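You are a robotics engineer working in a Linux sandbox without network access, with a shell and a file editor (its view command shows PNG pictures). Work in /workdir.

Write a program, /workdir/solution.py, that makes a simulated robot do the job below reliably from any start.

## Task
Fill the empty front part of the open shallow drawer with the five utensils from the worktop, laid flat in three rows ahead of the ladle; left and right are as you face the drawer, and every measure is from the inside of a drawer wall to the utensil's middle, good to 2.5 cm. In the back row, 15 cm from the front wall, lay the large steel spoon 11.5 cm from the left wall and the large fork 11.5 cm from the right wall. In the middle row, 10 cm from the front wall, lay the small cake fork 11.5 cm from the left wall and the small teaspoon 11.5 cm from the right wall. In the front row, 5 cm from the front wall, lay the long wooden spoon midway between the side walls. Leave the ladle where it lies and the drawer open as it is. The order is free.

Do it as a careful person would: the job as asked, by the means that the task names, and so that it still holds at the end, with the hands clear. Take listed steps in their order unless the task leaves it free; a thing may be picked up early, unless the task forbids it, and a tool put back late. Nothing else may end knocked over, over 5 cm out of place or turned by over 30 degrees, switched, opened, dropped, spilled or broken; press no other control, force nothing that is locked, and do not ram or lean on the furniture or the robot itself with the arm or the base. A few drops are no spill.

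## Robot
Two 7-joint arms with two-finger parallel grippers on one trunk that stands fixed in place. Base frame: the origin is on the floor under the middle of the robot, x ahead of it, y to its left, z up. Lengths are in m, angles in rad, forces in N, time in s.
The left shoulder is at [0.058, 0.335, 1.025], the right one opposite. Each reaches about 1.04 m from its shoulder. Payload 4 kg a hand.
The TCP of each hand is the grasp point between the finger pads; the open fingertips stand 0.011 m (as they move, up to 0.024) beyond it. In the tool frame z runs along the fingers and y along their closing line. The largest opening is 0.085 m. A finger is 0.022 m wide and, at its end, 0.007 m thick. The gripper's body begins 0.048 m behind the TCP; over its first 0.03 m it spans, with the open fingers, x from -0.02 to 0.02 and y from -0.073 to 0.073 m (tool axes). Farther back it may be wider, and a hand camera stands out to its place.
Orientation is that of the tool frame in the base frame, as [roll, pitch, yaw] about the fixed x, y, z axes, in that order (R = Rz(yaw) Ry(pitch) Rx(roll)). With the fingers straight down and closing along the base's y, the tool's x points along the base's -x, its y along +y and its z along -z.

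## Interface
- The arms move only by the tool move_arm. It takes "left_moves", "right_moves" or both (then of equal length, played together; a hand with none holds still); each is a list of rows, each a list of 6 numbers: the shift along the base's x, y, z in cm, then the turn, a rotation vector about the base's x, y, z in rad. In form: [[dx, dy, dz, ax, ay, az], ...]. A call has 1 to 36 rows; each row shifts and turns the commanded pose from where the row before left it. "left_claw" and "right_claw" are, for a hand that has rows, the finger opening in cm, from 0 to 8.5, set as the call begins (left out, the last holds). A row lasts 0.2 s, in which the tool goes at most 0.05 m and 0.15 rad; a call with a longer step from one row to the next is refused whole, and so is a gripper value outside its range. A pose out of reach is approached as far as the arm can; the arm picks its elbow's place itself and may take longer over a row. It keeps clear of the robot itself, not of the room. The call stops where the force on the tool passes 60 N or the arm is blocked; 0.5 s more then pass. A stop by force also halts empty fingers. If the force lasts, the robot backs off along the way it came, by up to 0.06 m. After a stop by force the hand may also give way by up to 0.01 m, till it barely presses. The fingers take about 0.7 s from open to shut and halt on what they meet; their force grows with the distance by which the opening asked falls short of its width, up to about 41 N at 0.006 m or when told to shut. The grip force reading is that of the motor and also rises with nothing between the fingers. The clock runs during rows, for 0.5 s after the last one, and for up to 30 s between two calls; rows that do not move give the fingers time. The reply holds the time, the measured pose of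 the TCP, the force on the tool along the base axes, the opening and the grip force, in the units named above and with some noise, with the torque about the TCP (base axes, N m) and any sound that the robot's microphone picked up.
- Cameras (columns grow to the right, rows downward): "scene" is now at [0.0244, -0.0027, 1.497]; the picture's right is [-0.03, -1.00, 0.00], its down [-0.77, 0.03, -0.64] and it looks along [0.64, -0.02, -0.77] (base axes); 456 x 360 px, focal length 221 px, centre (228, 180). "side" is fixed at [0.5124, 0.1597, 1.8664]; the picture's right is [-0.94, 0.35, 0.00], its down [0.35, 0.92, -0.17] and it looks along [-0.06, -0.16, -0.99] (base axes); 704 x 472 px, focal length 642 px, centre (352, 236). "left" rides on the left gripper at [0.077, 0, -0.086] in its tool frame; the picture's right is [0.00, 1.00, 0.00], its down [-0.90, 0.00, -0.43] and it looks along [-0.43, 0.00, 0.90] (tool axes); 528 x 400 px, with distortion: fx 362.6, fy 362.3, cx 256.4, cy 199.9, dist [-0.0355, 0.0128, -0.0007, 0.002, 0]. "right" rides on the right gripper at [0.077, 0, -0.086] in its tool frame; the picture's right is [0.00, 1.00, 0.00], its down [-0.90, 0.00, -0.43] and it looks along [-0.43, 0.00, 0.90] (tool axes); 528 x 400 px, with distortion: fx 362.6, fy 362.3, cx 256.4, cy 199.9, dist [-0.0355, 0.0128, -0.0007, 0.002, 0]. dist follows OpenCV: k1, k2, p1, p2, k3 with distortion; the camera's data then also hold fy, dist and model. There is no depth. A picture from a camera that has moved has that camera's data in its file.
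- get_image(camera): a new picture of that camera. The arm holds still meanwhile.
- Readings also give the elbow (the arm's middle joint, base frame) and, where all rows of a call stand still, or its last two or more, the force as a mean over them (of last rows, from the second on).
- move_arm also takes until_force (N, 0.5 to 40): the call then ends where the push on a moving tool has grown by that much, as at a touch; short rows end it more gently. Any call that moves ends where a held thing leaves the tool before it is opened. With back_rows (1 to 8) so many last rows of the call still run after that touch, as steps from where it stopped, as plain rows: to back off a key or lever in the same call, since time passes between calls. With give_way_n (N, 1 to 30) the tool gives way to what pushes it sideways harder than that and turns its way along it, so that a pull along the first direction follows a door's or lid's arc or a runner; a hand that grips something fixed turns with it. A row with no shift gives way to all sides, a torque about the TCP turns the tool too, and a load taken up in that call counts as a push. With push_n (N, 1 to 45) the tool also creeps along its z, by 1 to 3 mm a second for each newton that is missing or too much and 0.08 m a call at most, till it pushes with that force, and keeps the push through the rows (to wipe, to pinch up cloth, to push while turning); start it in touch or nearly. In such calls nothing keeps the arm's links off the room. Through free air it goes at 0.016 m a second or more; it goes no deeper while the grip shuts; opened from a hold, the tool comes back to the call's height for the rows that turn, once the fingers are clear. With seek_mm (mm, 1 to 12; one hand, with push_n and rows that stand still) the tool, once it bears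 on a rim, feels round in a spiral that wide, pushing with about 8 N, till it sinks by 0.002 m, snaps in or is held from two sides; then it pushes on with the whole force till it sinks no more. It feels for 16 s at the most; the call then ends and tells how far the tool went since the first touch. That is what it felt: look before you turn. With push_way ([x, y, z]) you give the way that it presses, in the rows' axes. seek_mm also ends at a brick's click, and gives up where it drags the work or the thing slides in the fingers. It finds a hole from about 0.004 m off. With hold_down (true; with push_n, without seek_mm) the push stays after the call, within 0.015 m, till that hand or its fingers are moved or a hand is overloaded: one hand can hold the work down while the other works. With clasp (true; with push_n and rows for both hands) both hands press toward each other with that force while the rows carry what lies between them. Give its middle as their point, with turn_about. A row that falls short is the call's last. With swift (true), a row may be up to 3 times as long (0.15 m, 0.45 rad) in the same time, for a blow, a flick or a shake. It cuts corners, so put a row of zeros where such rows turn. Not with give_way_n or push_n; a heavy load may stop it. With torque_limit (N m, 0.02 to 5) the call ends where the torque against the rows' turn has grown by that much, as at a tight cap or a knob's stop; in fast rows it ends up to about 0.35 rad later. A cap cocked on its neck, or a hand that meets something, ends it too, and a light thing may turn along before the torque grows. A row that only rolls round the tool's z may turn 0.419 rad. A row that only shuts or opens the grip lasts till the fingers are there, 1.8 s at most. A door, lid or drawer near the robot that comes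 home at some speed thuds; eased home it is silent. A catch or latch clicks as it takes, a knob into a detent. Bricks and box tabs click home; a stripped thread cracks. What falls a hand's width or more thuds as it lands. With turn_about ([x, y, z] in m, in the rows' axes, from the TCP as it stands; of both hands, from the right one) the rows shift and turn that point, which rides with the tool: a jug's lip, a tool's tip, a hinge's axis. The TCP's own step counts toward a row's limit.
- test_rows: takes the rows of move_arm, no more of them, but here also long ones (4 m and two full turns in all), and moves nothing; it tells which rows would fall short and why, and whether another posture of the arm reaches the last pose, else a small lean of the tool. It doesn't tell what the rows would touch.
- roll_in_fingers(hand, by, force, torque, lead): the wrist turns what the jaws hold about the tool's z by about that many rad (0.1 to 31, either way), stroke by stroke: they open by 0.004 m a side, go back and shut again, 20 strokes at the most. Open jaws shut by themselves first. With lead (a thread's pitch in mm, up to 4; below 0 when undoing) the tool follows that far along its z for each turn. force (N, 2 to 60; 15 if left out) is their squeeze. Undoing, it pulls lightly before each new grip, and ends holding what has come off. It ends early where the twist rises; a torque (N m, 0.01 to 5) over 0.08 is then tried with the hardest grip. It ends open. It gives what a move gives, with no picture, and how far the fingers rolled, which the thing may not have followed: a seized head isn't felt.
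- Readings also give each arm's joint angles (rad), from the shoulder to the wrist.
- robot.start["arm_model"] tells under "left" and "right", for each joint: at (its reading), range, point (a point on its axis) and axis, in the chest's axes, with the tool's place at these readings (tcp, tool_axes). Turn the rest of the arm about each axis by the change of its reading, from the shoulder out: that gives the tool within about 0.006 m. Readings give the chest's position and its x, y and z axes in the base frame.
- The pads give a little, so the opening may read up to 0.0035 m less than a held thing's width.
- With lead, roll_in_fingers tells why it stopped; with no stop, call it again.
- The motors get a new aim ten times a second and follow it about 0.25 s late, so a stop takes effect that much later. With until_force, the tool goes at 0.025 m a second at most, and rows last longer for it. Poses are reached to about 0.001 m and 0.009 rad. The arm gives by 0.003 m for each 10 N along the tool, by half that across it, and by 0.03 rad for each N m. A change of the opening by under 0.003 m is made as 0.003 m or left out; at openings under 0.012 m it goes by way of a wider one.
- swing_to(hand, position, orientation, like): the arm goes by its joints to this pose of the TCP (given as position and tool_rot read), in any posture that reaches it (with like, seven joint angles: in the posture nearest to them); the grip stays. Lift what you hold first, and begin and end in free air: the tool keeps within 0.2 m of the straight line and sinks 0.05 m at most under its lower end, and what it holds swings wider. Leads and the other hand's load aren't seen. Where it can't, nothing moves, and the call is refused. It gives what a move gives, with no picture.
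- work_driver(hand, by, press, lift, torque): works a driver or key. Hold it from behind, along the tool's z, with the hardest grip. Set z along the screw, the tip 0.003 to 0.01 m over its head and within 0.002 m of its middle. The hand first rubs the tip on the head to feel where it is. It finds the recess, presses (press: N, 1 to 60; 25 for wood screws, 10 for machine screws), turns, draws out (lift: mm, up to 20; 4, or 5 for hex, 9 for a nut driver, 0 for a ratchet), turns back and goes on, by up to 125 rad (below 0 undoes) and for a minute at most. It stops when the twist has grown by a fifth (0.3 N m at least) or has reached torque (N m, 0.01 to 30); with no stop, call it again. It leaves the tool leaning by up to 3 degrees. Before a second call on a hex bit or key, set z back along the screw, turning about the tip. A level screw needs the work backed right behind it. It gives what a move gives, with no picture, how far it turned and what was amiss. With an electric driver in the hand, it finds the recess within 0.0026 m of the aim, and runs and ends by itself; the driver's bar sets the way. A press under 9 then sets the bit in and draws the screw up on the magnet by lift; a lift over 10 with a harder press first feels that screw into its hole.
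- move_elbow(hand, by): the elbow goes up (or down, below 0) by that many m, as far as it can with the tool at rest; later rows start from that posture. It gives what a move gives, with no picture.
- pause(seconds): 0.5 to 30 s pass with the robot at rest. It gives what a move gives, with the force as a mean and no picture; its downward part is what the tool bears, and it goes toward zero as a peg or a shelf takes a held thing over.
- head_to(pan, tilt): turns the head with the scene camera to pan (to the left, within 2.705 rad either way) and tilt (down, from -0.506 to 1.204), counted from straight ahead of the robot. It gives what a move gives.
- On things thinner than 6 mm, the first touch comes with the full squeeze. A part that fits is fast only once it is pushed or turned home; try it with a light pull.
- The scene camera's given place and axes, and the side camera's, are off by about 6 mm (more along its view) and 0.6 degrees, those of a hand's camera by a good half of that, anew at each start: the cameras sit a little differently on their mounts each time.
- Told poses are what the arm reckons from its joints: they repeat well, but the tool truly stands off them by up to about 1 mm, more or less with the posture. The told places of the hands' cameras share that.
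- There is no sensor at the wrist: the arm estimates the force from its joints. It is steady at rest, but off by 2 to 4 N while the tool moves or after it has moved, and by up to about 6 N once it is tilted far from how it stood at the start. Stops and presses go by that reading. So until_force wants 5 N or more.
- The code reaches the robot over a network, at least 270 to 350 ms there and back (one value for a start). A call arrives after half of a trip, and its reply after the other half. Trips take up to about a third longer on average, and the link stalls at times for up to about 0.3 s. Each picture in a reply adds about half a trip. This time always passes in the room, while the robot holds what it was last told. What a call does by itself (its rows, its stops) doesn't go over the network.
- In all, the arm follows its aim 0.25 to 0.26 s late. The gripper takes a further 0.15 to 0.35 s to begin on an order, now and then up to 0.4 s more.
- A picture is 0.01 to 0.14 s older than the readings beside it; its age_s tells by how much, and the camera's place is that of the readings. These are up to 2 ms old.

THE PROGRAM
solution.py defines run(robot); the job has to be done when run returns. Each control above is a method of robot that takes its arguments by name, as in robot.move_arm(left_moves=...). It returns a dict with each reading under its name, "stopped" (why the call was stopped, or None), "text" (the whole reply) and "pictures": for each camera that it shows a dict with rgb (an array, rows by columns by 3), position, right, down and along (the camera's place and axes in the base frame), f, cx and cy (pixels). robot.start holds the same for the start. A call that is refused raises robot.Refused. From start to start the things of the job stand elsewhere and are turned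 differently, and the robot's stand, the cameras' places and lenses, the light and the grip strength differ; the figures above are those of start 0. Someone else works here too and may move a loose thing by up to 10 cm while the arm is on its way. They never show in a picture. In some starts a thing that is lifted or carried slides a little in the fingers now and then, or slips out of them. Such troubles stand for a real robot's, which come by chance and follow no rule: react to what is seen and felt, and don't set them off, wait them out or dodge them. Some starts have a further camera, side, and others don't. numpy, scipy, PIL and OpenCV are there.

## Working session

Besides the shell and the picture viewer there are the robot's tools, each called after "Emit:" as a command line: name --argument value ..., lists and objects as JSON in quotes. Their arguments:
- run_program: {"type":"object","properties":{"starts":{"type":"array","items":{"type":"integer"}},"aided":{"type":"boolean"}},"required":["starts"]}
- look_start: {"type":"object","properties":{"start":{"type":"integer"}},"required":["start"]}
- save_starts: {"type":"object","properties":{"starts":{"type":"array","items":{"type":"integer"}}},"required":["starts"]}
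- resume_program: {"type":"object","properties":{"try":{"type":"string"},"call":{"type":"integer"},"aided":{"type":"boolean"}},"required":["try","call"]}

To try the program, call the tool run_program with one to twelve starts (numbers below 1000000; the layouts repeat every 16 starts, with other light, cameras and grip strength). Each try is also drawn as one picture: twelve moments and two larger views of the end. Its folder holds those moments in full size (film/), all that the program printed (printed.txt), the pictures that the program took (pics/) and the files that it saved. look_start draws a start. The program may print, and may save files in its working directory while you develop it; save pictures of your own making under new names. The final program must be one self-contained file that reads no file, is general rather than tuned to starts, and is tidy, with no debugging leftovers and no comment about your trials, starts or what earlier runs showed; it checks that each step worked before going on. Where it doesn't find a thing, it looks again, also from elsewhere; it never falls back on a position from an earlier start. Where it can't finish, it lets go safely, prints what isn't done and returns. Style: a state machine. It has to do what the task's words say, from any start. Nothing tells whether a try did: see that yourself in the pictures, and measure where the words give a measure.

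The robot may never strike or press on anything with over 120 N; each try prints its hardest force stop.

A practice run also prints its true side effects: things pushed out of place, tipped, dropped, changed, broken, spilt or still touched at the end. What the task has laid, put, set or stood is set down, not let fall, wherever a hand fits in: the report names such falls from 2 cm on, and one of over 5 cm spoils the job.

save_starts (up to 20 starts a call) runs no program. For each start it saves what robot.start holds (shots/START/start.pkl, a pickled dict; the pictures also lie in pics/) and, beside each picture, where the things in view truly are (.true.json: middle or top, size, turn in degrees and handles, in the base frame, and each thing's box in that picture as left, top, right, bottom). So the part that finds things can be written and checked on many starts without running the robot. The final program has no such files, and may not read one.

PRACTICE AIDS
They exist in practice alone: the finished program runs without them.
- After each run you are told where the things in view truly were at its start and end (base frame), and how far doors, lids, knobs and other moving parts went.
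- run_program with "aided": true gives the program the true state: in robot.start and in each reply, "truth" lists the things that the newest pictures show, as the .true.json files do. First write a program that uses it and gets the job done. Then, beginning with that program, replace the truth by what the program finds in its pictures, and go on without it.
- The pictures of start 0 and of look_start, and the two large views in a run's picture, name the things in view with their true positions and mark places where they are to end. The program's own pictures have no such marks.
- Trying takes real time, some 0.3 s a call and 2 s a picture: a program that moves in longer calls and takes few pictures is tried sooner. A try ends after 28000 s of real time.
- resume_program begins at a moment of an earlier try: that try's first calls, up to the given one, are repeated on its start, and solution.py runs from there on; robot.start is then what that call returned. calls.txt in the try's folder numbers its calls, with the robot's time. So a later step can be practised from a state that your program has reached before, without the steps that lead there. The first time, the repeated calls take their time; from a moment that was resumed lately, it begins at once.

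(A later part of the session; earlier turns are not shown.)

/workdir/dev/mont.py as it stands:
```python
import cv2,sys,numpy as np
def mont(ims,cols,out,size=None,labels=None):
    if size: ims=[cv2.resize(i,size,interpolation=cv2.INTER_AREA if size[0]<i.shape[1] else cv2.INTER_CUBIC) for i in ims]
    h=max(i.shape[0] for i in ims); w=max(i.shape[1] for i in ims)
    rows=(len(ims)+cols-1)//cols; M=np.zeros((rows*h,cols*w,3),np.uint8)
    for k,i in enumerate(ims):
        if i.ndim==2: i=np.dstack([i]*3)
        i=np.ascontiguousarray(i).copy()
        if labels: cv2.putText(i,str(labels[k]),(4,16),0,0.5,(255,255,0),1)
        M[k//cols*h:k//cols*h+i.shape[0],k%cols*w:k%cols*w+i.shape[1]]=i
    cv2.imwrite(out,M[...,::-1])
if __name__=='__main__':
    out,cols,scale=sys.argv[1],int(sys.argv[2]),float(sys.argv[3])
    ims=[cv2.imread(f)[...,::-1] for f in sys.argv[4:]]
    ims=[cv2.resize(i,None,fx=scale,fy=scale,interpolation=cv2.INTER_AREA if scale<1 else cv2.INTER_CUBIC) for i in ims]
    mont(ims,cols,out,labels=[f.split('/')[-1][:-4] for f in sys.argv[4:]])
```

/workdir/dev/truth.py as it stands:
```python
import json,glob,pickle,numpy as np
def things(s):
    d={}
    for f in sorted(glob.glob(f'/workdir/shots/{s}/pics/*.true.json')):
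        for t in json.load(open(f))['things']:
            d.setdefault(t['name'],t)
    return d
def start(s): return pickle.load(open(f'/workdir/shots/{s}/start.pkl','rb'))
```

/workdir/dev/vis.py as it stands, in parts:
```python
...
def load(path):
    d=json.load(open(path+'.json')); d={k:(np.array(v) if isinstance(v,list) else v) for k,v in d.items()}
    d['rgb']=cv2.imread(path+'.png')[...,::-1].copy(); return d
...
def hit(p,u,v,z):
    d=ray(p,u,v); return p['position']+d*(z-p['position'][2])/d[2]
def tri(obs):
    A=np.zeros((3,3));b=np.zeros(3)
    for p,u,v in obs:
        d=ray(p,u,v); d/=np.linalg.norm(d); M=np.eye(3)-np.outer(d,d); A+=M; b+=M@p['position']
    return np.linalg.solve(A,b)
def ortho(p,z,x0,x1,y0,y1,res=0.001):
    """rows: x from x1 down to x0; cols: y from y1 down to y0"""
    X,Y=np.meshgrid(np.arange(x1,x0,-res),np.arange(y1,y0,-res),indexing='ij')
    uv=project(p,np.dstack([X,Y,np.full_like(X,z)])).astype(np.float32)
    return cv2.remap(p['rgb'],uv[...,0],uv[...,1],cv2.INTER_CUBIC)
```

Emit:
run_program --starts '[0,2,6,9]' --aided true

```text
start 0: the program ran to its end; ended at 116 s after 79 calls; force stops 0; side effects: none; picture: runs/007_start0/film.png
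truly, at the start (base frame, m): spoon middle [0.549, 0.116, 0.905], turned -90.0 degrees; pan unit drawer top [0.493, 0.001, 0.764], turned -90.0 degrees; fork middle [0.643, 0.142, 0.905], turned -90.0 degrees; cake fork middle [0.559, -0.132, 0.905], turned -90.0 degrees; teaspoon middle [0.63, -0.121, 0.905], turned -90.0 degrees; wooden spoon middle [0.71, 0.0, 0.908], turned -90.0 degrees; dishwasher power button middle [0.494, -0.303, 0.818], slid to -0.0 (shut 0.0, open 0.004); utensil drawer middle [0.45, 0.001, 0.784], slid to 0.26 (shut 0.0, open 0.384)
truly, at the end (base frame, m): spoon middle [0.557, 0.116, 0.905], turned -93.0 degrees; pan unit drawer top [0.493, 0.001, 0.764], turned -90.0 degrees; fork middle [0.643, 0.142, 0.905], turned -90.0 degrees; cake fork middle [0.559, -0.132, 0.905], turned -90.0 degrees; teaspoon middle [0.63, -0.121, 0.905], turned -90.0 degrees; wooden spoon middle [0.71, 0.0, 0.908], turned -90.0 degrees; utensil drawer middle [0.45, 0.001, 0.784], slid to 0.26 (shut 0.0, open 0.384); foil drawer middle [0.713, 0.44, 0.788], slid to 0.0 (shut 0.0, open 0.384); dishwasher dial middle [0.485, -0.402, 0.818], turned to 0.0 degrees (shut 0.0, open 120.0); dishwasher power button middle [0.494, -0.303, 0.818], slid to -0.0 (shut 0.0, open 0.004); kitchen roll stand middle [0.9, -0.03, 1.072], turned -90.0 degrees; kitchen roll middle [0.9, -0.03, 1.026], turned -90.0 degrees
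truly, parts that move: dishwasher power button slides from 0 (shut) to 4 (open) mm: -0 at the start, -0 to -0 on the way, -0 at the end; utensil drawer slides from 0 (shut) to 384 (open) mm: 260 at the start, 260 to 260 on the way, 260 at the end; dishwasher dial turns from 0 (shut) to 120 (open) degrees: 0 at the start, 0 to 0 on the way, 0 at the end; foil drawer slides from 0 (shut) to 384 (open) mm: 0 at the start, 0 to 0 on the way, 0 at the end
spoon off -0.080 z0 0.9205 | z 0.9225 w 0.036 g 40.3 F 6.3  || w 0.036 40.7 0.9601 [0.55, 0.117, 0.942] -90.0 0 [0.937, 0.948] 
spoon off -0.067 z0 0.9205 | z 0.9224 w 0.0376 g 40.7 F 3.8  || w 0.0376 41.3 0.9603 [0.55, 0.118, 0.942] -90.0 0 [0.937, 0.948] 
spoon off -0.053 z0 0.9204 | z 0.9225 w 0.0367 g 40.3 F 4.4  || w 0.0367 40.9 0.9604 [0.551, 0.119, 0.943] -90.0 0 [0.937, 0.948] 
spoon off -0.042 z0 0.9205 | z 0.9230 w 0.0308 g 41.2 F 5.9  || w 0.0308 41.0 0.9602 [0.552, 0.119, 0.942] -90.0 0 [0.937, 0.947] 
spoon off -0.032 z0 0.9204 | z 0.9239 w 0.0124 g 40.6 F 7.0  || w 0.0 32.4 0.9461 [0.554, 0.114, 0.905] -90.0 0 [0.9, 0.91] STOP
spoon off -0.023 z0 0.9205 | z 0.9237 w 0.0128 g 40.5 F 6.0  || w 0.0 31.5 0.9417 [0.554, 0.114, 0.905] -90.0 0 [0.9, 0.91] STOP
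spoon off -0.011 z0 0.9234 | z 0.9268 w 0.0104 g 40.6 F 12.7  || w 0.0 33.4 0.9392 [0.554, 0.114, 0.905] -91.0 0 [0.9, 0.91] STOP
spoon off 0.000 z0 0.9235 | z 0.9322 w 0.0 g 30.7 F 19.4  || w 0.0 33.0 0.9506 [0.553, 0.116, 0.905] -91.0 0 [0.9, 0.91] STOP
spoon off 0.015 z0 0.9234 | z 0.9239 w 0.0139 g 40.4 F 7.8  || w 0.0 31.2 0.9404 [0.555, 0.116, 0.905] -92.0 0 [0.9, 0.91] STOP
spoon off 0.031 z0 0.9234 | z 0.9238 w 0.0145 g 40.8 F 6.8  || w 0.0 32.9 0.9379 [0.556, 0.116, 0.905] -92.0 0 [0.9, 0.91] STOP
spoon off 0.050 z0 0.9232 | z 0.9236 w 0.0151 g 41.3 F 7.8  || w 0.0 30.5 0.9369 [0.557, 0.116, 0.905] -93.0 0 [0.9, 0.91] STOP
spoon off 0.073 z0 0.9236 | z 0.9280 w 0.0 g 31.1 F 14.4  || w 0.0 31.0 0.9438 [0.557, 0.116, 0.905] -93.0 0 [0.9, 0.91] STOP

start 2: the program ran to its end; ended at 123 s after 83 calls; force stops 0; side effects: none; picture: runs/007_start2/film.png
truly, at the start (base frame, m): spoon middle [0.555, 0.256, 0.905], turned -90.0 degrees; pan unit drawer top [0.493, 0.001, 0.764], turned -90.0 degrees; fork middle [0.653, 0.213, 0.905], turned -90.0 degrees; cake fork middle [0.559, -0.037, 0.905], turned -90.0 degrees; teaspoon middle [0.648, -0.063, 0.905], turned -90.0 degrees; wooden spoon middle [0.716, 0.066, 0.908], turned -90.0 degrees; utensil drawer middle [0.45, 0.001, 0.784], slid to 0.26 (shut 0.0, open 0.384); dishwasher power button middle [0.494, -0.303, 0.818], slid to -0.0 (shut 0.0, open 0.004)
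truly, at the end (base frame, m): spoon middle [0.555, 0.256, 0.905], turned -90.0 degrees; pan unit drawer top [0.493, 0.001, 0.764], turned -90.0 degrees; fork middle [0.656, 0.214, 0.905], turned -91.0 degrees; cake fork middle [0.559, -0.037, 0.905], turned -90.0 degrees; teaspoon middle [0.648, -0.063, 0.905], turned -90.0 degrees; wooden spoon middle [0.716, 0.066, 0.908], turned -90.0 degrees; foil drawer middle [0.713, 0.44, 0.788], slid to 0.0 (shut 0.0, open 0.384); dishwasher dial middle [0.485, -0.402, 0.818], turned to 0.0 degrees (shut 0.0, open 120.0); dishwasher power button middle [0.494, -0.303, 0.818], slid to -0.0 (shut 0.0, open 0.004); utensil drawer middle [0.45, 0.001, 0.784], slid to 0.26 (shut 0.0, open 0.384); kitchen roll stand middle [0.9, -0.03, 1.072], turned -90.0 degrees; kitchen roll middle [0.9, -0.03, 1.026], turned -90.0 degrees
truly, parts that move: utensil drawer slides from 0 (shut) to 384 (open) mm: 260 at the start, 260 to 260 on the way, 260 at the end; dishwasher power button slides from 0 (shut) to 4 (open) mm: -0 at the start, -0 to -0 on the way, -0 at the end; dishwasher dial turns from 0 (shut) to 120 (open) degrees: 0 at the start, 0 to 0 on the way, 0 at the end; foil drawer slides from 0 (shut) to 384 (open) mm: 0 at the start, 0 to 0 on the way, 0 at the end
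fork off -0.080 z0 0.9234 | z 0.9242 w 0.024 g 29.5 F 6.4  || w 0.024 29.9 0.9606 [0.653, 0.213, 0.941] -90.0 0 [0.936, 0.946] 
fork off -0.066 z0 0.9233 | z 0.9242 w 0.024 g 29.7 F 7.3  || w 0.024 29.9 0.9605 [0.652, 0.213, 0.941] -90.0 0 [0.936, 0.946] 
fork off -0.053 z0 0.9232 | z 0.9242 w 0.024 g 29.3 F 6.5  || w 0.024 29.8 0.9605 [0.652, 0.213, 0.941] -90.0 0 [0.936, 0.946] 
fork off -0.042 z0 0.9232 | z 0.9243 w 0.024 g 30.2 F 5.6  || w 0.024 29.4 0.9604 [0.652, 0.214, 0.941] -90.0 0 [0.936, 0.946] 
fork off -0.032 z0 0.9233 | z 0.9242 w 0.024 g 30.1 F 7.8  || w 0.024 29.5 0.9602 [0.652, 0.214, 0.941] -91.0 0 [0.936, 0.946] 
fork off -0.023 z0 0.9233 | z 0.9252 w 0.0124 g 30.2 F 7.7  || w 0.0 24.4 0.9446 [0.652, 0.214, 0.905] -91.0 0 [0.9, 0.91] STOP
fork off -0.011 z0 0.9243 | z 0.9271 w 0.0108 g 30.2 F 9.8  || w 0.0 24.4 0.9446 [0.652, 0.214, 0.905] -91.0 0 [0.9, 0.91] STOP
fork off 0.000 z0 0.9244 | z 0.9253 w 0.0128 g 29.7 F 7.7  || w 0.0 24.5 0.9424 [0.653, 0.214, 0.905] -91.0 0 [0.9, 0.91] STOP
fork off 0.015 z0 0.9242 | z 0.9264 w 0.0124 g 29.7 F 9.8  || w 0.0 22.0 0.9397 [0.654, 0.214, 0.905] -91.0 0 [0.9, 0.91] STOP
fork off 0.030 z0 0.9243 | z 0.9246 w 0.0144 g 29.4 F 7.9  || w 0.0 23.7 0.9428 [0.655, 0.215, 0.905] -91.0 0 [0.9, 0.91] STOP
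fork off 0.049 z0 0.9242 | z 0.9265 w 0.0128 g 29.6 F 10.8  || w 0.0 22.8 0.9373 [0.655, 0.214, 0.905] -91.0 0 [0.9, 0.91] STOP
fork off 0.072 z0 0.9242 | z 0.9247 w 0.0152 g 29.4 F 8.3  || w 0.0 22.1 0.9368 [0.656, 0.214, 0.905] -91.0 0 [0.9, 0.91] STOP

start 6: the program ran to its end; ended at 161 s after 103 calls; force stops 0; side effects: none; picture: runs/007_start6/film.png
truly, at the start (base frame, m): spoon middle [0.498, 0.2, 0.905], turned -90.0 degrees; pan unit drawer top [0.443, -0.049, 0.764], turned -90.0 degrees; fork middle [0.56, 0.134, 0.905], turned -90.0 degrees; cake fork middle [0.48, -0.122, 0.905], turned -90.0 degrees; teaspoon middle [0.579, -0.114, 0.905], turned -90.0 degrees; wooden spoon middle [0.63, 0.002, 0.908], turned -90.0 degrees; utensil drawer middle [0.4, -0.049, 0.784], slid to 0.26 (shut 0.0, open 0.384); dishwasher power button middle [0.444, -0.353, 0.818], slid to -0.0 (shut 0.0, open 0.004)
truly, at the end (base frame, m): spoon middle [0.498, 0.2, 0.905], turned -90.0 degrees; pan unit drawer top [0.443, -0.049, 0.764], turned -90.0 degrees; fork middle [0.56, 0.134, 0.905], turned -90.0 degrees; cake fork middle [0.48, -0.122, 0.905], turned -90.0 degrees; teaspoon middle [0.573, -0.118, 0.905], turned -92.0 degrees; wooden spoon middle [0.63, 0.002, 0.908], turned -90.0 degrees; utensil drawer middle [0.4, -0.049, 0.784], slid to 0.26 (shut 0.0, open 0.384); kitchen roll stand middle [0.85, -0.08, 1.072], turned -90.0 degrees; kitchen roll middle [0.85, -0.08, 1.026], turned -90.0 degrees; cooker oven dial middle [0.072, 0.532, 0.842], turned to -0.0 degrees (shut 0.0, open 260.0)
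truly, parts that move: utensil drawer slides from 0 (shut) to 384 (open) mm: 260 at the start, 260 to 260 on the way, 260 at the end; dishwasher power button slides from 0 (shut) to 4 (open) mm: -0 at the start, -0 to -0 on the way, -0 at the end; cooker oven dial turns from 0 (shut) to 260 (open) degrees: -0 at the start, -0 to -0 on the way, -0 at the end; dishwasher dial turns from 0 (shut) to 120 (open) degrees: 0 at the start, 0 to 0 on the way, 0 at the end
teaspoon off -0.055 z0 0.923 | z 0.9243 w 0.0256 g 29.9 F 9.3  || w 0.0256 29.6 0.9602 [0.579, -0.113, 0.941] -91.0 0 [0.936, 0.946] 
teaspoon off -0.046 z0 0.9231 | z 0.9244 w 0.0256 g 29.3 F 7.6  || w 0.0256 29.6 0.9601 [0.578, -0.113, 0.941] -91.0 0 [0.936, 0.946] 
teaspoon off -0.037 z0 0.9229 | z 0.9243 w 0.0256 g 29.8 F 9.7  || w 0.0256 29.4 0.9603 [0.578, -0.114, 0.941] -92.0 0 [0.936, 0.946] 
teaspoon off -0.029 z0 0.9232 | z 0.9247 w 0.022 g 29.9 F 7.5  || w 0.022 30.1 0.9603 [0.578, -0.115, 0.941] -92.0 0 [0.936, 0.946] 
teaspoon off -0.022 z0 0.9231 | z 0.9245 w 0.0187 g 29.9 F 8.9  || w 0.0187 29.7 0.96 [0.577, -0.115, 0.941] -92.0 1 [0.935, 0.946] 
teaspoon off -0.016 z0 0.9233 | z 0.9248 w 0.0086 g 29.7 F 8.2  || w 0.0086 30.2 0.9602 [0.576, -0.117, 0.94] -92.0 0 [0.935, 0.946] 
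teaspoon off -0.008 z0 0.9243 | z 0.9248 w 0.0094 g 29.9 F 9.0  || w 0.0094 30.1 0.96 [0.575, -0.117, 0.941] -92.0 0 [0.935, 0.946] 
teaspoon off 0.000 z0 0.9244 | z 0.9247 w 0.0097 g 29.4 F 9.1  || w 0.0097 29.8 0.9604 [0.575, -0.117, 0.94] -92.0 0 [0.935, 0.945] 
teaspoon off 0.010 z0 0.9243 | z 0.9247 w 0.0097 g 30.0 F 9.4  || w 0.0097 29.6 0.9602 [0.575, -0.118, 0.94] -92.0 0 [0.935, 0.946] 
teaspoon off 0.021 z0 0.9243 | z 0.9247 w 0.0101 g 30.2 F 8.7  || w 0.0101 30.1 0.9604 [0.573, -0.118, 0.941] -92.0 0 [0.936, 0.946] 
teaspoon off 0.034 z0 0.9244 | z 0.9282 w 0.0072 g 29.5 F 14.9  || w 0.0 24.2 0.9447 [0.573, -0.118, 0.905] -92.0 0 [0.9, 0.91] STOP
teaspoon off 0.050 z0 0.9245 | z 0.9259 w 0.0097 g 29.5 F 10.4  || w 0.0 23.5 0.9468 [0.573, -0.118, 0.905] -92.0 0 [0.9, 0.91] STOP

start 9: the program ran to its end; ended at 162 s after 103 calls; force stops 0; side effects: none; picture: runs/007_start9/film.png
truly, at the start (base frame, m): spoon middle [0.513, 0.224, 0.905], turned -90.0 degrees; pan unit drawer top [0.443, 0.001, 0.764], turned -90.0 degrees; fork middle [0.561, 0.261, 0.905], turned -90.0 degrees; cake fork middle [0.508, -0.095, 0.905], turned -90.0 degrees; teaspoon middle [0.581, -0.049, 0.905], turned -90.0 degrees; wooden spoon middle [0.648, -0.019, 0.908], turned -90.0 degrees; ladle middle [0.443, 0.06, 0.801], turned -90.0 degrees; utensil drawer middle [0.4, 0.001, 0.784], slid to 0.26 (shut 0.0, open 0.384); dishwasher dial middle [0.435, -0.402, 0.818], turned to 0.0 degrees (shut 0.0, open 120.0)
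truly, at the end (base frame, m): spoon middle [0.513, 0.224, 0.905], turned -90.0 degrees; pan unit drawer top [0.443, 0.001, 0.764], turned -90.0 degrees; fork middle [0.561, 0.261, 0.905], turned -90.0 degrees; cake fork middle [0.453, -0.126, 0.905], turned -89.0 degrees; teaspoon middle [0.581, -0.049, 0.905], turned -90.0 degrees; wooden spoon middle [0.648, -0.019, 0.908], turned -90.0 degrees; ladle middle [0.443, 0.06, 0.801], turned -90.0 degrees; utensil drawer middle [0.4, 0.001, 0.784], slid to 0.26 (shut 0.0, open 0.384); dishwasher dial middle [0.435, -0.402, 0.818], turned to 0.0 degrees (shut 0.0, open 120.0); kitchen roll stand middle [0.85, -0.03, 1.072], turned -90.0 degrees; kitchen roll middle [0.85, -0.03, 1.026], turned -90.0 degrees; cooker oven dial middle [0.072, 0.582, 0.842], turned to -0.0 degrees (shut 0.0, open 260.0)
truly, parts that move: utensil drawer slides from 0 (shut) to 384 (open) mm: 260 at the start, 260 to 260 on the way, 260 at the end; dishwasher dial turns from 0 (shut) to 120 (open) degrees: 0 at the start, 0 to 0 on the way, 0 at the end; cooker oven dial turns from 0 (shut) to 260 (open) degrees: -0 at the start, -0 to -0 on the way, -0 at the end
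cake fork off -0.061 z0 0.9236 | z 0.9239 w 0.0 g 19.7 F 9.1  || w 0.0 20.1 0.9606 [0.459, -0.12, 0.905] -88.0 0 [0.9, 0.91] 
cake fork off -0.051 z0 0.9235 | z 0.9242 w 0.0184 g 24.9 F 8.2  || w 0.0184 24.6 0.9612 [0.459, -0.121, 0.942] -88.0 0 [0.937, 0.947] 
cake fork off -0.041 z0 0.9237 | z 0.9243 w 0.0184 g 24.7 F 8.2  || w 0.0184 24.8 0.9605 [0.458, -0.121, 0.941] -88.0 0 [0.936, 0.946] 
cake fork off -0.032 z0 0.9236 | z 0.9242 w 0.0184 g 24.9 F 9.0  || w 0.0184 25.1 0.9612 [0.458, -0.122, 0.942] -89.0 0 [0.937, 0.947] 
cake fork off -0.025 z0 0.9236 | z 0.9242 w 0.0184 g 24.9 F 9.2  || w 0.0184 24.7 0.9606 [0.458, -0.122, 0.941] -90.0 0 [0.936, 0.946] 
cake fork off -0.017 z0 0.9235 | z 0.9243 w 0.01 g 24.4 F 9.0  || w 0.01 24.6 0.9607 [0.456, -0.123, 0.941] -90.0 0 [0.936, 0.947] 
cake fork off -0.009 z0 0.9239 | z 0.9242 w 0.0103 g 24.9 F 9.0  || w 0.01 24.7 0.9606 [0.455, -0.123, 0.941] -90.0 0 [0.936, 0.946] 
cake fork off 0.000 z0 0.9242 | z 0.9240 w 0.0103 g 25.1 F 9.8  || w 0.0103 24.8 0.9606 [0.455, -0.124, 0.941] -89.0 0 [0.936, 0.946] 
cake fork off 0.012 z0 0.924 | z 0.9244 w 0.0108 g 24.5 F 8.8  || w 0.0108 25.0 0.9607 [0.455, -0.124, 0.941] -89.0 0 [0.936, 0.946] 
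cake fork off 0.023 z0 0.924 | z 0.9242 w 0.0112 g 25.3 F 8.1  || w 0.0112 24.8 0.9603 [0.454, -0.125, 0.941] -89.0 0 [0.936, 0.946] 
cake fork off 0.038 z0 0.9242 | z 0.9245 w 0.0115 g 25.1 F 8.9  || w 0.0115 24.8 0.9605 [0.454, -0.126, 0.941] -89.0 0 [0.936, 0.946] 
cake fork off 0.055 z0 0.9239 | z 0.9243 w 0.012 g 24.8 F 8.0  || w 0.0 20.1 0.9411 [0.453, -0.126, 0.905] -89.0 0 [0.9, 0.91] STOP
```

```bash
cd /workdir; ls runs; for r in runs/00[7-9]* runs/010*; do cat $r/printed.txt; done
```

```text
002_start0
003_start0
004_start0
005_start0
006_start0
007_start0
007_start2
007_start6
007_start9
spoon off -0.080 z0 0.9205 | z 0.9225 w 0.036 g 40.3 F 6.3  || w 0.036 40.7 0.9601 [0.55, 0.117, 0.942] -90.0 0 [0.937, 0.948] 
spoon off -0.067 z0 0.9205 | z 0.9224 w 0.0376 g 40.7 F 3.8  || w 0.0376 41.3 0.9603 [0.55, 0.118, 0.942] -90.0 0 [0.937, 0.948] 
spoon off -0.053 z0 0.9204 | z 0.9225 w 0.0367 g 40.3 F 4.4  || w 0.0367 40.9 0.9604 [0.551, 0.119, 0.943] -90.0 0 [0.937, 0.948] 
spoon off -0.042 z0 0.9205 | z 0.9230 w 0.0308 g 41.2 F 5.9  || w 0.0308 41.0 0.9602 [0.552, 0.119, 0.942] -90.0 0 [0.937, 0.947] 
spoon off -0.032 z0 0.9204 | z 0.9239 w 0.0124 g 40.6 F 7.0  || w 0.0 32.4 0.9461 [0.554, 0.114, 0.905] -90.0 0 [0.9, 0.91] STOP
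spoon off -0.023 z0 0.9205 | z 0.9237 w 0.0128 g 40.5 F 6.0  || w 0.0 31.5 0.9417 [0.554, 0.114, 0.905] -90.0 0 [0.9, 0.91] STOP
spoon off -0.011 z0 0.9234 | z 0.9268 w 0.0104 g 40.6 F 12.7  || w 0.0 33.4 0.9392 [0.554, 0.114, 0.905] -91.0 0 [0.9, 0.91] STOP
spoon off 0.000 z0 0.9235 | z 0.9322 w 0.0 g 30.7 F 19.4  || w 0.0 33.0 0.9506 [0.553, 0.116, 0.905] -91.0 0 [0.9, 0.91] STOP
spoon off 0.015 z0 0.9234 | z 0.9239 w 0.0139 g 40.4 F 7.8  || w 0.0 31.2 0.9404 [0.555, 0.116, 0.905] -92.0 0 [0.9, 0.91] STOP
spoon off 0.031 z0 0.9234 | z 0.9238 w 0.0145 g 40.8 F 6.8  || w 0.0 32.9 0.9379 [0.556, 0.116, 0.905] -92.0 0 [0.9, 0.91] STOP
spoon off 0.050 z0 0.9232 | z 0.9236 w 0.0151 g 41.3 F 7.8  || w 0.0 30.5 0.9369 [0.557, 0.116, 0.905] -93.0 0 [0.9, 0.91] STOP
spoon off 0.073 z0 0.9236 | z 0.9280 w 0.0 g 31.1 F 14.4  || w 0.0 31.0 0.9438 [0.557, 0.116, 0.905] -93.0 0 [0.9, 0.91] STOP
fork off -0.080 z0 0.9234 | z 0.9242 w 0.024 g 29.5 F 6.4  || w 0.024 29.9 0.9606 [0.653, 0.213, 0.941] -90.0 0 [0.936, 0.946] 
fork off -0.066 z0 0.9233 | z 0.9242 w 0.024 g 29.7 F 7.3  || w 0.024 29.9 0.9605 [0.652, 0.213, 0.941] -90.0 0 [0.936, 0.946] 
fork off -0.053 z0 0.9232 | z 0.9242 w 0.024 g 29.3 F 6.5  || w 0.024 29.8 0.9605 [0.652, 0.213, 0.941] -90.0 0 [0.936, 0.946] 
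fork off -0.042 z0 0.9232 | z 0.9243 w 0.024 g 30.2 F 5.6  || w 0.024 29.4 0.9604 [0.652, 0.214, 0.941] -90.0 0 [0.936, 0.946] 
fork off -0.032 z0 0.9233 | z 0.9242 w 0.024 g 30.1 F 7.8  || w 0.024 29.5 0.9602 [0.652, 0.214, 0.941] -91.0 0 [0.936, 0.946] 
fork off -0.023 z0 0.9233 | z 0.9252 w 0.0124 g 30.2 F 7.7  || w 0.0 24.4 0.9446 [0.652, 0.214, 0.905] -91.0 0 [0.9, 0.91] STOP
fork off -0.011 z0 0.9243 | z 0.9271 w 0.0108 g 30.2 F 9.8  || w 0.0 24.4 0.9446 [0.652, 0.214, 0.905] -91.0 0 [0.9, 0.91] STOP
fork off 0.000 z0 0.9244 | z 0.9253 w 0.0128 g 29.7 F 7.7  || w 0.0 24.5 0.9424 [0.653, 0.214, 0.905] -91.0 0 [0.9, 0.91] STOP
fork off 0.015 z0 0.9242 | z 0.9264 w 0.0124 g 29.7 F 9.8  || w 0.0 22.0 0.9397 [0.654, 0.214, 0.905] -91.0 0 [0.9, 0.91] STOP
fork off 0.030 z0 0.9243 | z 0.9246 w 0.0144 g 29.4 F 7.9  || w 0.0 23.7 0.9428 [0.655, 0.215, 0.905] -91.0 0 [0.9, 0.91] STOP
fork off 0.049 z0 0.9242 | z 0.9265 w 0.0128 g 29.6 F 10.8  || w 0.0 22.8 0.9373 [0.655, 0.214, 0.905] -91.0 0 [0.9, 0.91] STOP
fork off 0.072 z0 0.9242 | z 0.9247 w 0.0152 g 29.4 F 8.3  || w 0.0 22.1 0.9368 [0.656, 0.214, 0.905] -91.0 0 [0.9, 0.91] STOP
teaspoon off -0.055 z0 0.923 | z 0.9243 w 0.0256 g 29.9 F 9.3  || w 0.0256 29.6 0.9602 [0.579, -0.113, 0.941] -91.0 0 [0.936, 0.946] 
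teaspoon off -0.046 z0 0.9231 | z 0.9244 w 0.0256 g 29.3 F 7.6  || w 0.0256 29.6 0.9601 [0.578, -0.113, 0.941] -91.0 0 [0.936, 0.946] 
teaspoon off -0.037 z0 0.9229 | z 0.9243 w 0.0256 g 29.8 F 9.7  || w 0.0256 29.4 0.9603 [0.578, -0.114, 0.941] -92.0 0 [0.936, 0.946] 
teaspoon off -0.029 z0 0.9232 | z 0.9247 w 0.022 g 29.9 F 7.5  || w 0.022 30.1 0.9603 [0.578, -0.115, 0.941] -92.0 0 [0.936, 0.946] 
teaspoon off -0.022 z0 0.9231 | z 0.9245 w 0.0187 g 29.9 F 8.9  || w 0.0187 29.7 0.96 [0.577, -0.115, 0.941] -92.0 1 [0.935, 0.946] 
teaspoon off -0.016 z0 0.9233 | z 0.9248 w 0.0086 g 29.7 F 8.2  || w 0.0086 30.2 0.9602 [0.576, -0.117, 0.94] -92.0 0 [0.935, 0.946] 
teaspoon off -0.008 z0 0.9243 | z 0.9248 w 0.0094 g 29.9 F 9.0  || w 0.0094 30.1 0.96 [0.575, -0.117, 0.941] -92.0 0 [0.935, 0.946] 
teaspoon off 0.000 z0 0.9244 | z 0.9247 w 0.0097 g 29.4 F 9.1  || w 0.0097 29.8 0.9604 [0.575, -0.117, 0.94] -92.0 0 [0.935, 0.945] 
teaspoon off 0.010 z0 0.9243 | z 0.9247 w 0.0097 g 30.0 F 9.4  || w 0.0097 29.6 0.9602 [0.575, -0.118, 0.94] -92.0 0 [0.935, 0.946] 
teaspoon off 0.021 z0 0.9243 | z 0.9247 w 0.0101 g 30.2 F 8.7  || w 0.0101 30.1 0.9604 [0.573, -0.118, 0.941] -92.0 0 [0.936, 0.946] 
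teaspoon off 0.034 z0 0.9244 | z 0.9282 w 0.0072 g 29.5 F 14.9  || w 0.0 24.2 0.9447 [0.573, -0.118, 0.905] -92.0 0 [0.9, 0.91] STOP
teaspoon off 0.050 z0 0.9245 | z 0.9259 w 0.0097 g 29.5 F 10.4  || w 0.0 23.5 0.9468 [0.573, -0.118, 0.905] -92.0 0 [0.9, 0.91] STOP
cake fork off -0.061 z0 0.9236 | z 0.9239 w 0.0 g 19.7 F 9.1  || w 0.0 20.1 0.9606 [0.459, -0.12, 0.905] -88.0 0 [0.9, 0.91] 
cake fork off -0.051 z0 0.9235 | z 0.9242 w 0.0184 g 24.9 F 8.2  || w 0.0184 24.6 0.9612 [0.459, -0.121, 0.942] -88.0 0 [0.937, 0.947] 
cake fork off -0.041 z0 0.9237 | z 0.9243 w 0.0184 g 24.7 F 8.2  || w 0.0184 24.8 0.9605 [0.458, -0.121, 0.941] -88.0 0 [0.936, 0.946] 
cake fork off -0.032 z0 0.9236 | z 0.9242 w 0.0184 g 24.9 F 9.0  || w 0.0184 25.1 0.9612 [0.458, -0.122, 0.942] -89.0 0 [0.937, 0.947] 
cake fork off -0.025 z0 0.9236 | z 0.9242 w 0.0184 g 24.9 F 9.2  || w 0.0184 24.7 0.9606 [0.458, -0.122, 0.941] -90.0 0 [0.936, 0.946] 
cake fork off -0.017 z0 0.9235 | z 0.9243 w 0.01 g 24.4 F 9.0  || w 0.01 24.6 0.9607 [0.456, -0.123, 0.941] -90.0 0 [0.936, 0.947] 
cake fork off -0.009 z0 0.9239 | z 0.9242 w 0.0103 g 24.9 F 9.0  || w 0.01 24.7 0.9606 [0.455, -0.123, 0.941] -90.0 0 [0.936, 0.946] 
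cake fork off 0.000 z0 0.9242 | z 0.9240 w 0.0103 g 25.1 F 9.8  || w 0.0103 24.8 0.9606 [0.455, -0.124, 0.941] -89.0 0 [0.936, 0.946] 
cake fork off 0.012 z0 0.924 | z 0.9244 w 0.0108 g 24.5 F 8.8  || w 0.0108 25.0 0.9607 [0.455, -0.124, 0.941] -89.0 0 [0.936, 0.946] 
cake fork off 0.023 z0 0.924 | z 0.9242 w 0.0112 g 25.3 F 8.1  || w 0.0112 24.8 0.9603 [0.454, -0.125, 0.941] -89.0 0 [0.936, 0.946] 
cake fork off 0.038 z0 0.9242 | z 0.9245 w 0.0115 g 25.1 F 8.9  || w 0.0115 24.8 0.9605 [0.454, -0.126, 0.941] -89.0 0 [0.936, 0.946] 
cake fork off 0.055 z0 0.9239 | z 0.9243 w 0.012 g 24.8 F 8.0  || w 0.0 20.1 0.9411 [0.453, -0.126, 0.905] -89.0 0 [0.9, 0.91] STOPcat: 'runs/010*/printed.txt': No such file or directory
```

```bash
cd /workdir; python3 - <<'E'
import pickle,sys,cv2; sys.path.insert(0,'/workdir/dev')
from vis import *
L={l[0]:l[2] for l in pickle.load(open('runs/003_start0/log.pkl','rb'))}
C,D,A,B,U,M=[L[k] for k in 'CDABUM']
np.set_printoptions(precision=4,suppress=True)
print('panel top outer right', tri([(C,440,12),(D,297,11)]))
print('panel top inner right', tri([(C,422,12),(D,277,11)]))
print('side wall top outer at front', tri([(C,411,40),(D,275,39.5)]))
print('side wall top inner at front', tri([(C,411,47),(D,275,46)]))
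print('floor corner', tri([(C,385,71),(D,272,72)]), hit(C,385,71,0.764),hit(D,272,72,0.764))
for z in (0.86,0.87,0.9):
  print(z,'worktop grey edge',hit(C,169,100,z),hit(D,10,100,z),'strip edge',hit(C,195,100,z),hit(D,50,100,z))
print('left wall floor',hit(A,270,169,0.764),hit(B,230,267,0.764),'top outer',tri([(A,383,203),(B,333,310)]))
from mont import mont
o=[ortho(L[k],0.9,0.42,0.52,-0.2,-0.1,0.00025) for k in 'CD']+[ortho(L['F'],0.9,0.42,0.52,0.05,0.15,0.00025)]
mont(o,3,'dev/a.png')
E
```

```text
panel top outer right [ 0.2429 -0.2542  0.8506]
panel top inner right [ 0.2626 -0.252   0.8551]
side wall top outer at front [ 0.2633 -0.234   0.8322]
side wall top inner at front [ 0.2633 -0.227   0.8325]
floor corner [ 0.2633 -0.2247  0.756 ] [ 0.266  -0.2233  0.764 ] [ 0.2636 -0.2212  0.764 ]
0.86 worktop grey edge [ 0.5054 -0.1668  0.86  ] [ 0.5213 -0.1672  0.86  ] strip edge [ 0.4804 -0.1666  0.86  ] [ 0.4816 -0.1668  0.86  ]
0.87 worktop grey edge [ 0.503  -0.1645  0.87  ] [ 0.5144 -0.1649  0.87  ] strip edge [ 0.4787 -0.1644  0.87  ] [ 0.4758 -0.1645  0.87  ]
0.9 worktop grey edge [ 0.4957 -0.1577  0.9   ] [ 0.4937 -0.158   0.9   ] strip edge [ 0.4736 -0.1576  0.9   ] [ 0.4586 -0.1577  0.9   ]
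left wall floor [0.3841 0.2329 0.764 ] [0.3971 0.2323 0.764 ] top outer [0.2637 0.2461 0.8355]
```

View /workdir/dev/a.png

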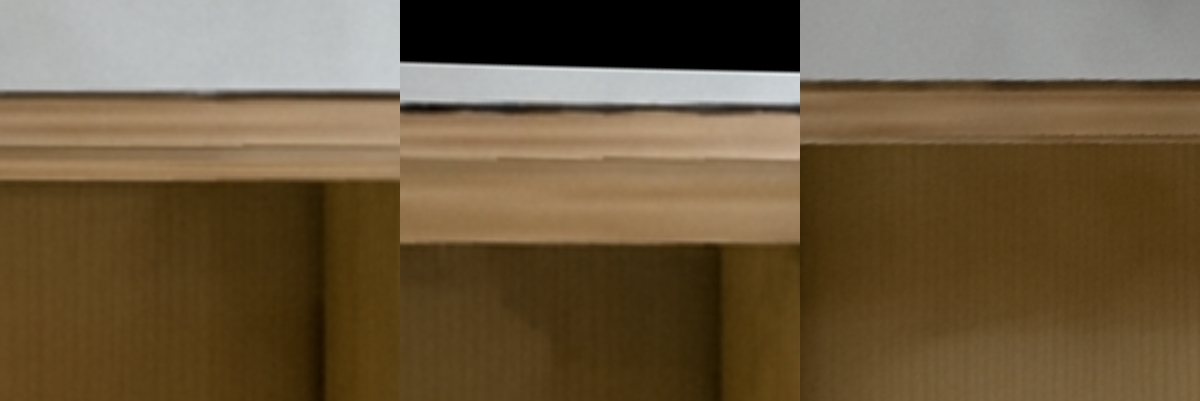

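```bash
cd /workdir; python3 - <<'E'
import pickle,sys,cv2; sys.path.insert(0,'/workdir/dev')
from vis import *
from mont import mont
from truth import *
L={l[0]:l[2] for l in pickle.load(open('runs/003_start0/log.pkl','rb'))}
def crop(p,x,y,z,half=0.16):
    im=ortho(p,z,x-0.03,x+0.03,y-half,y+half,0.00025)[:,::-1].copy()
    for k in range(-16,17):
        c=int(round((half+k*0.01)/0.00025)); cv2.line(im,(c,0),(c,14 if k%5 else 30),(255,0,0),1)
    for k in range(-3,4):
        r=int(round((0.03+k*0.01)/0.00025)); cv2.line(im,(0,r),(20,r),(255,0,0),1)
    return im
P8=load('runs/002_start0/pics/008_left'); P4=load('runs/002_start0/pics/004_left')
t=things(9); s9=start(9)['pictures']['right']
ims=[crop(L['F'],0.549,0.116,0.905),crop(P8,0.643,0.142,0.905),crop(L['C'],0.559,-0.132,0.905),crop(load('runs/002_start0/pics/000_right'),0.63,-0.121,0.905),crop(P4,0.71,0,0.908)]
mont(ims,1,'dev/a.png')
E
```

```text
(no output)
```

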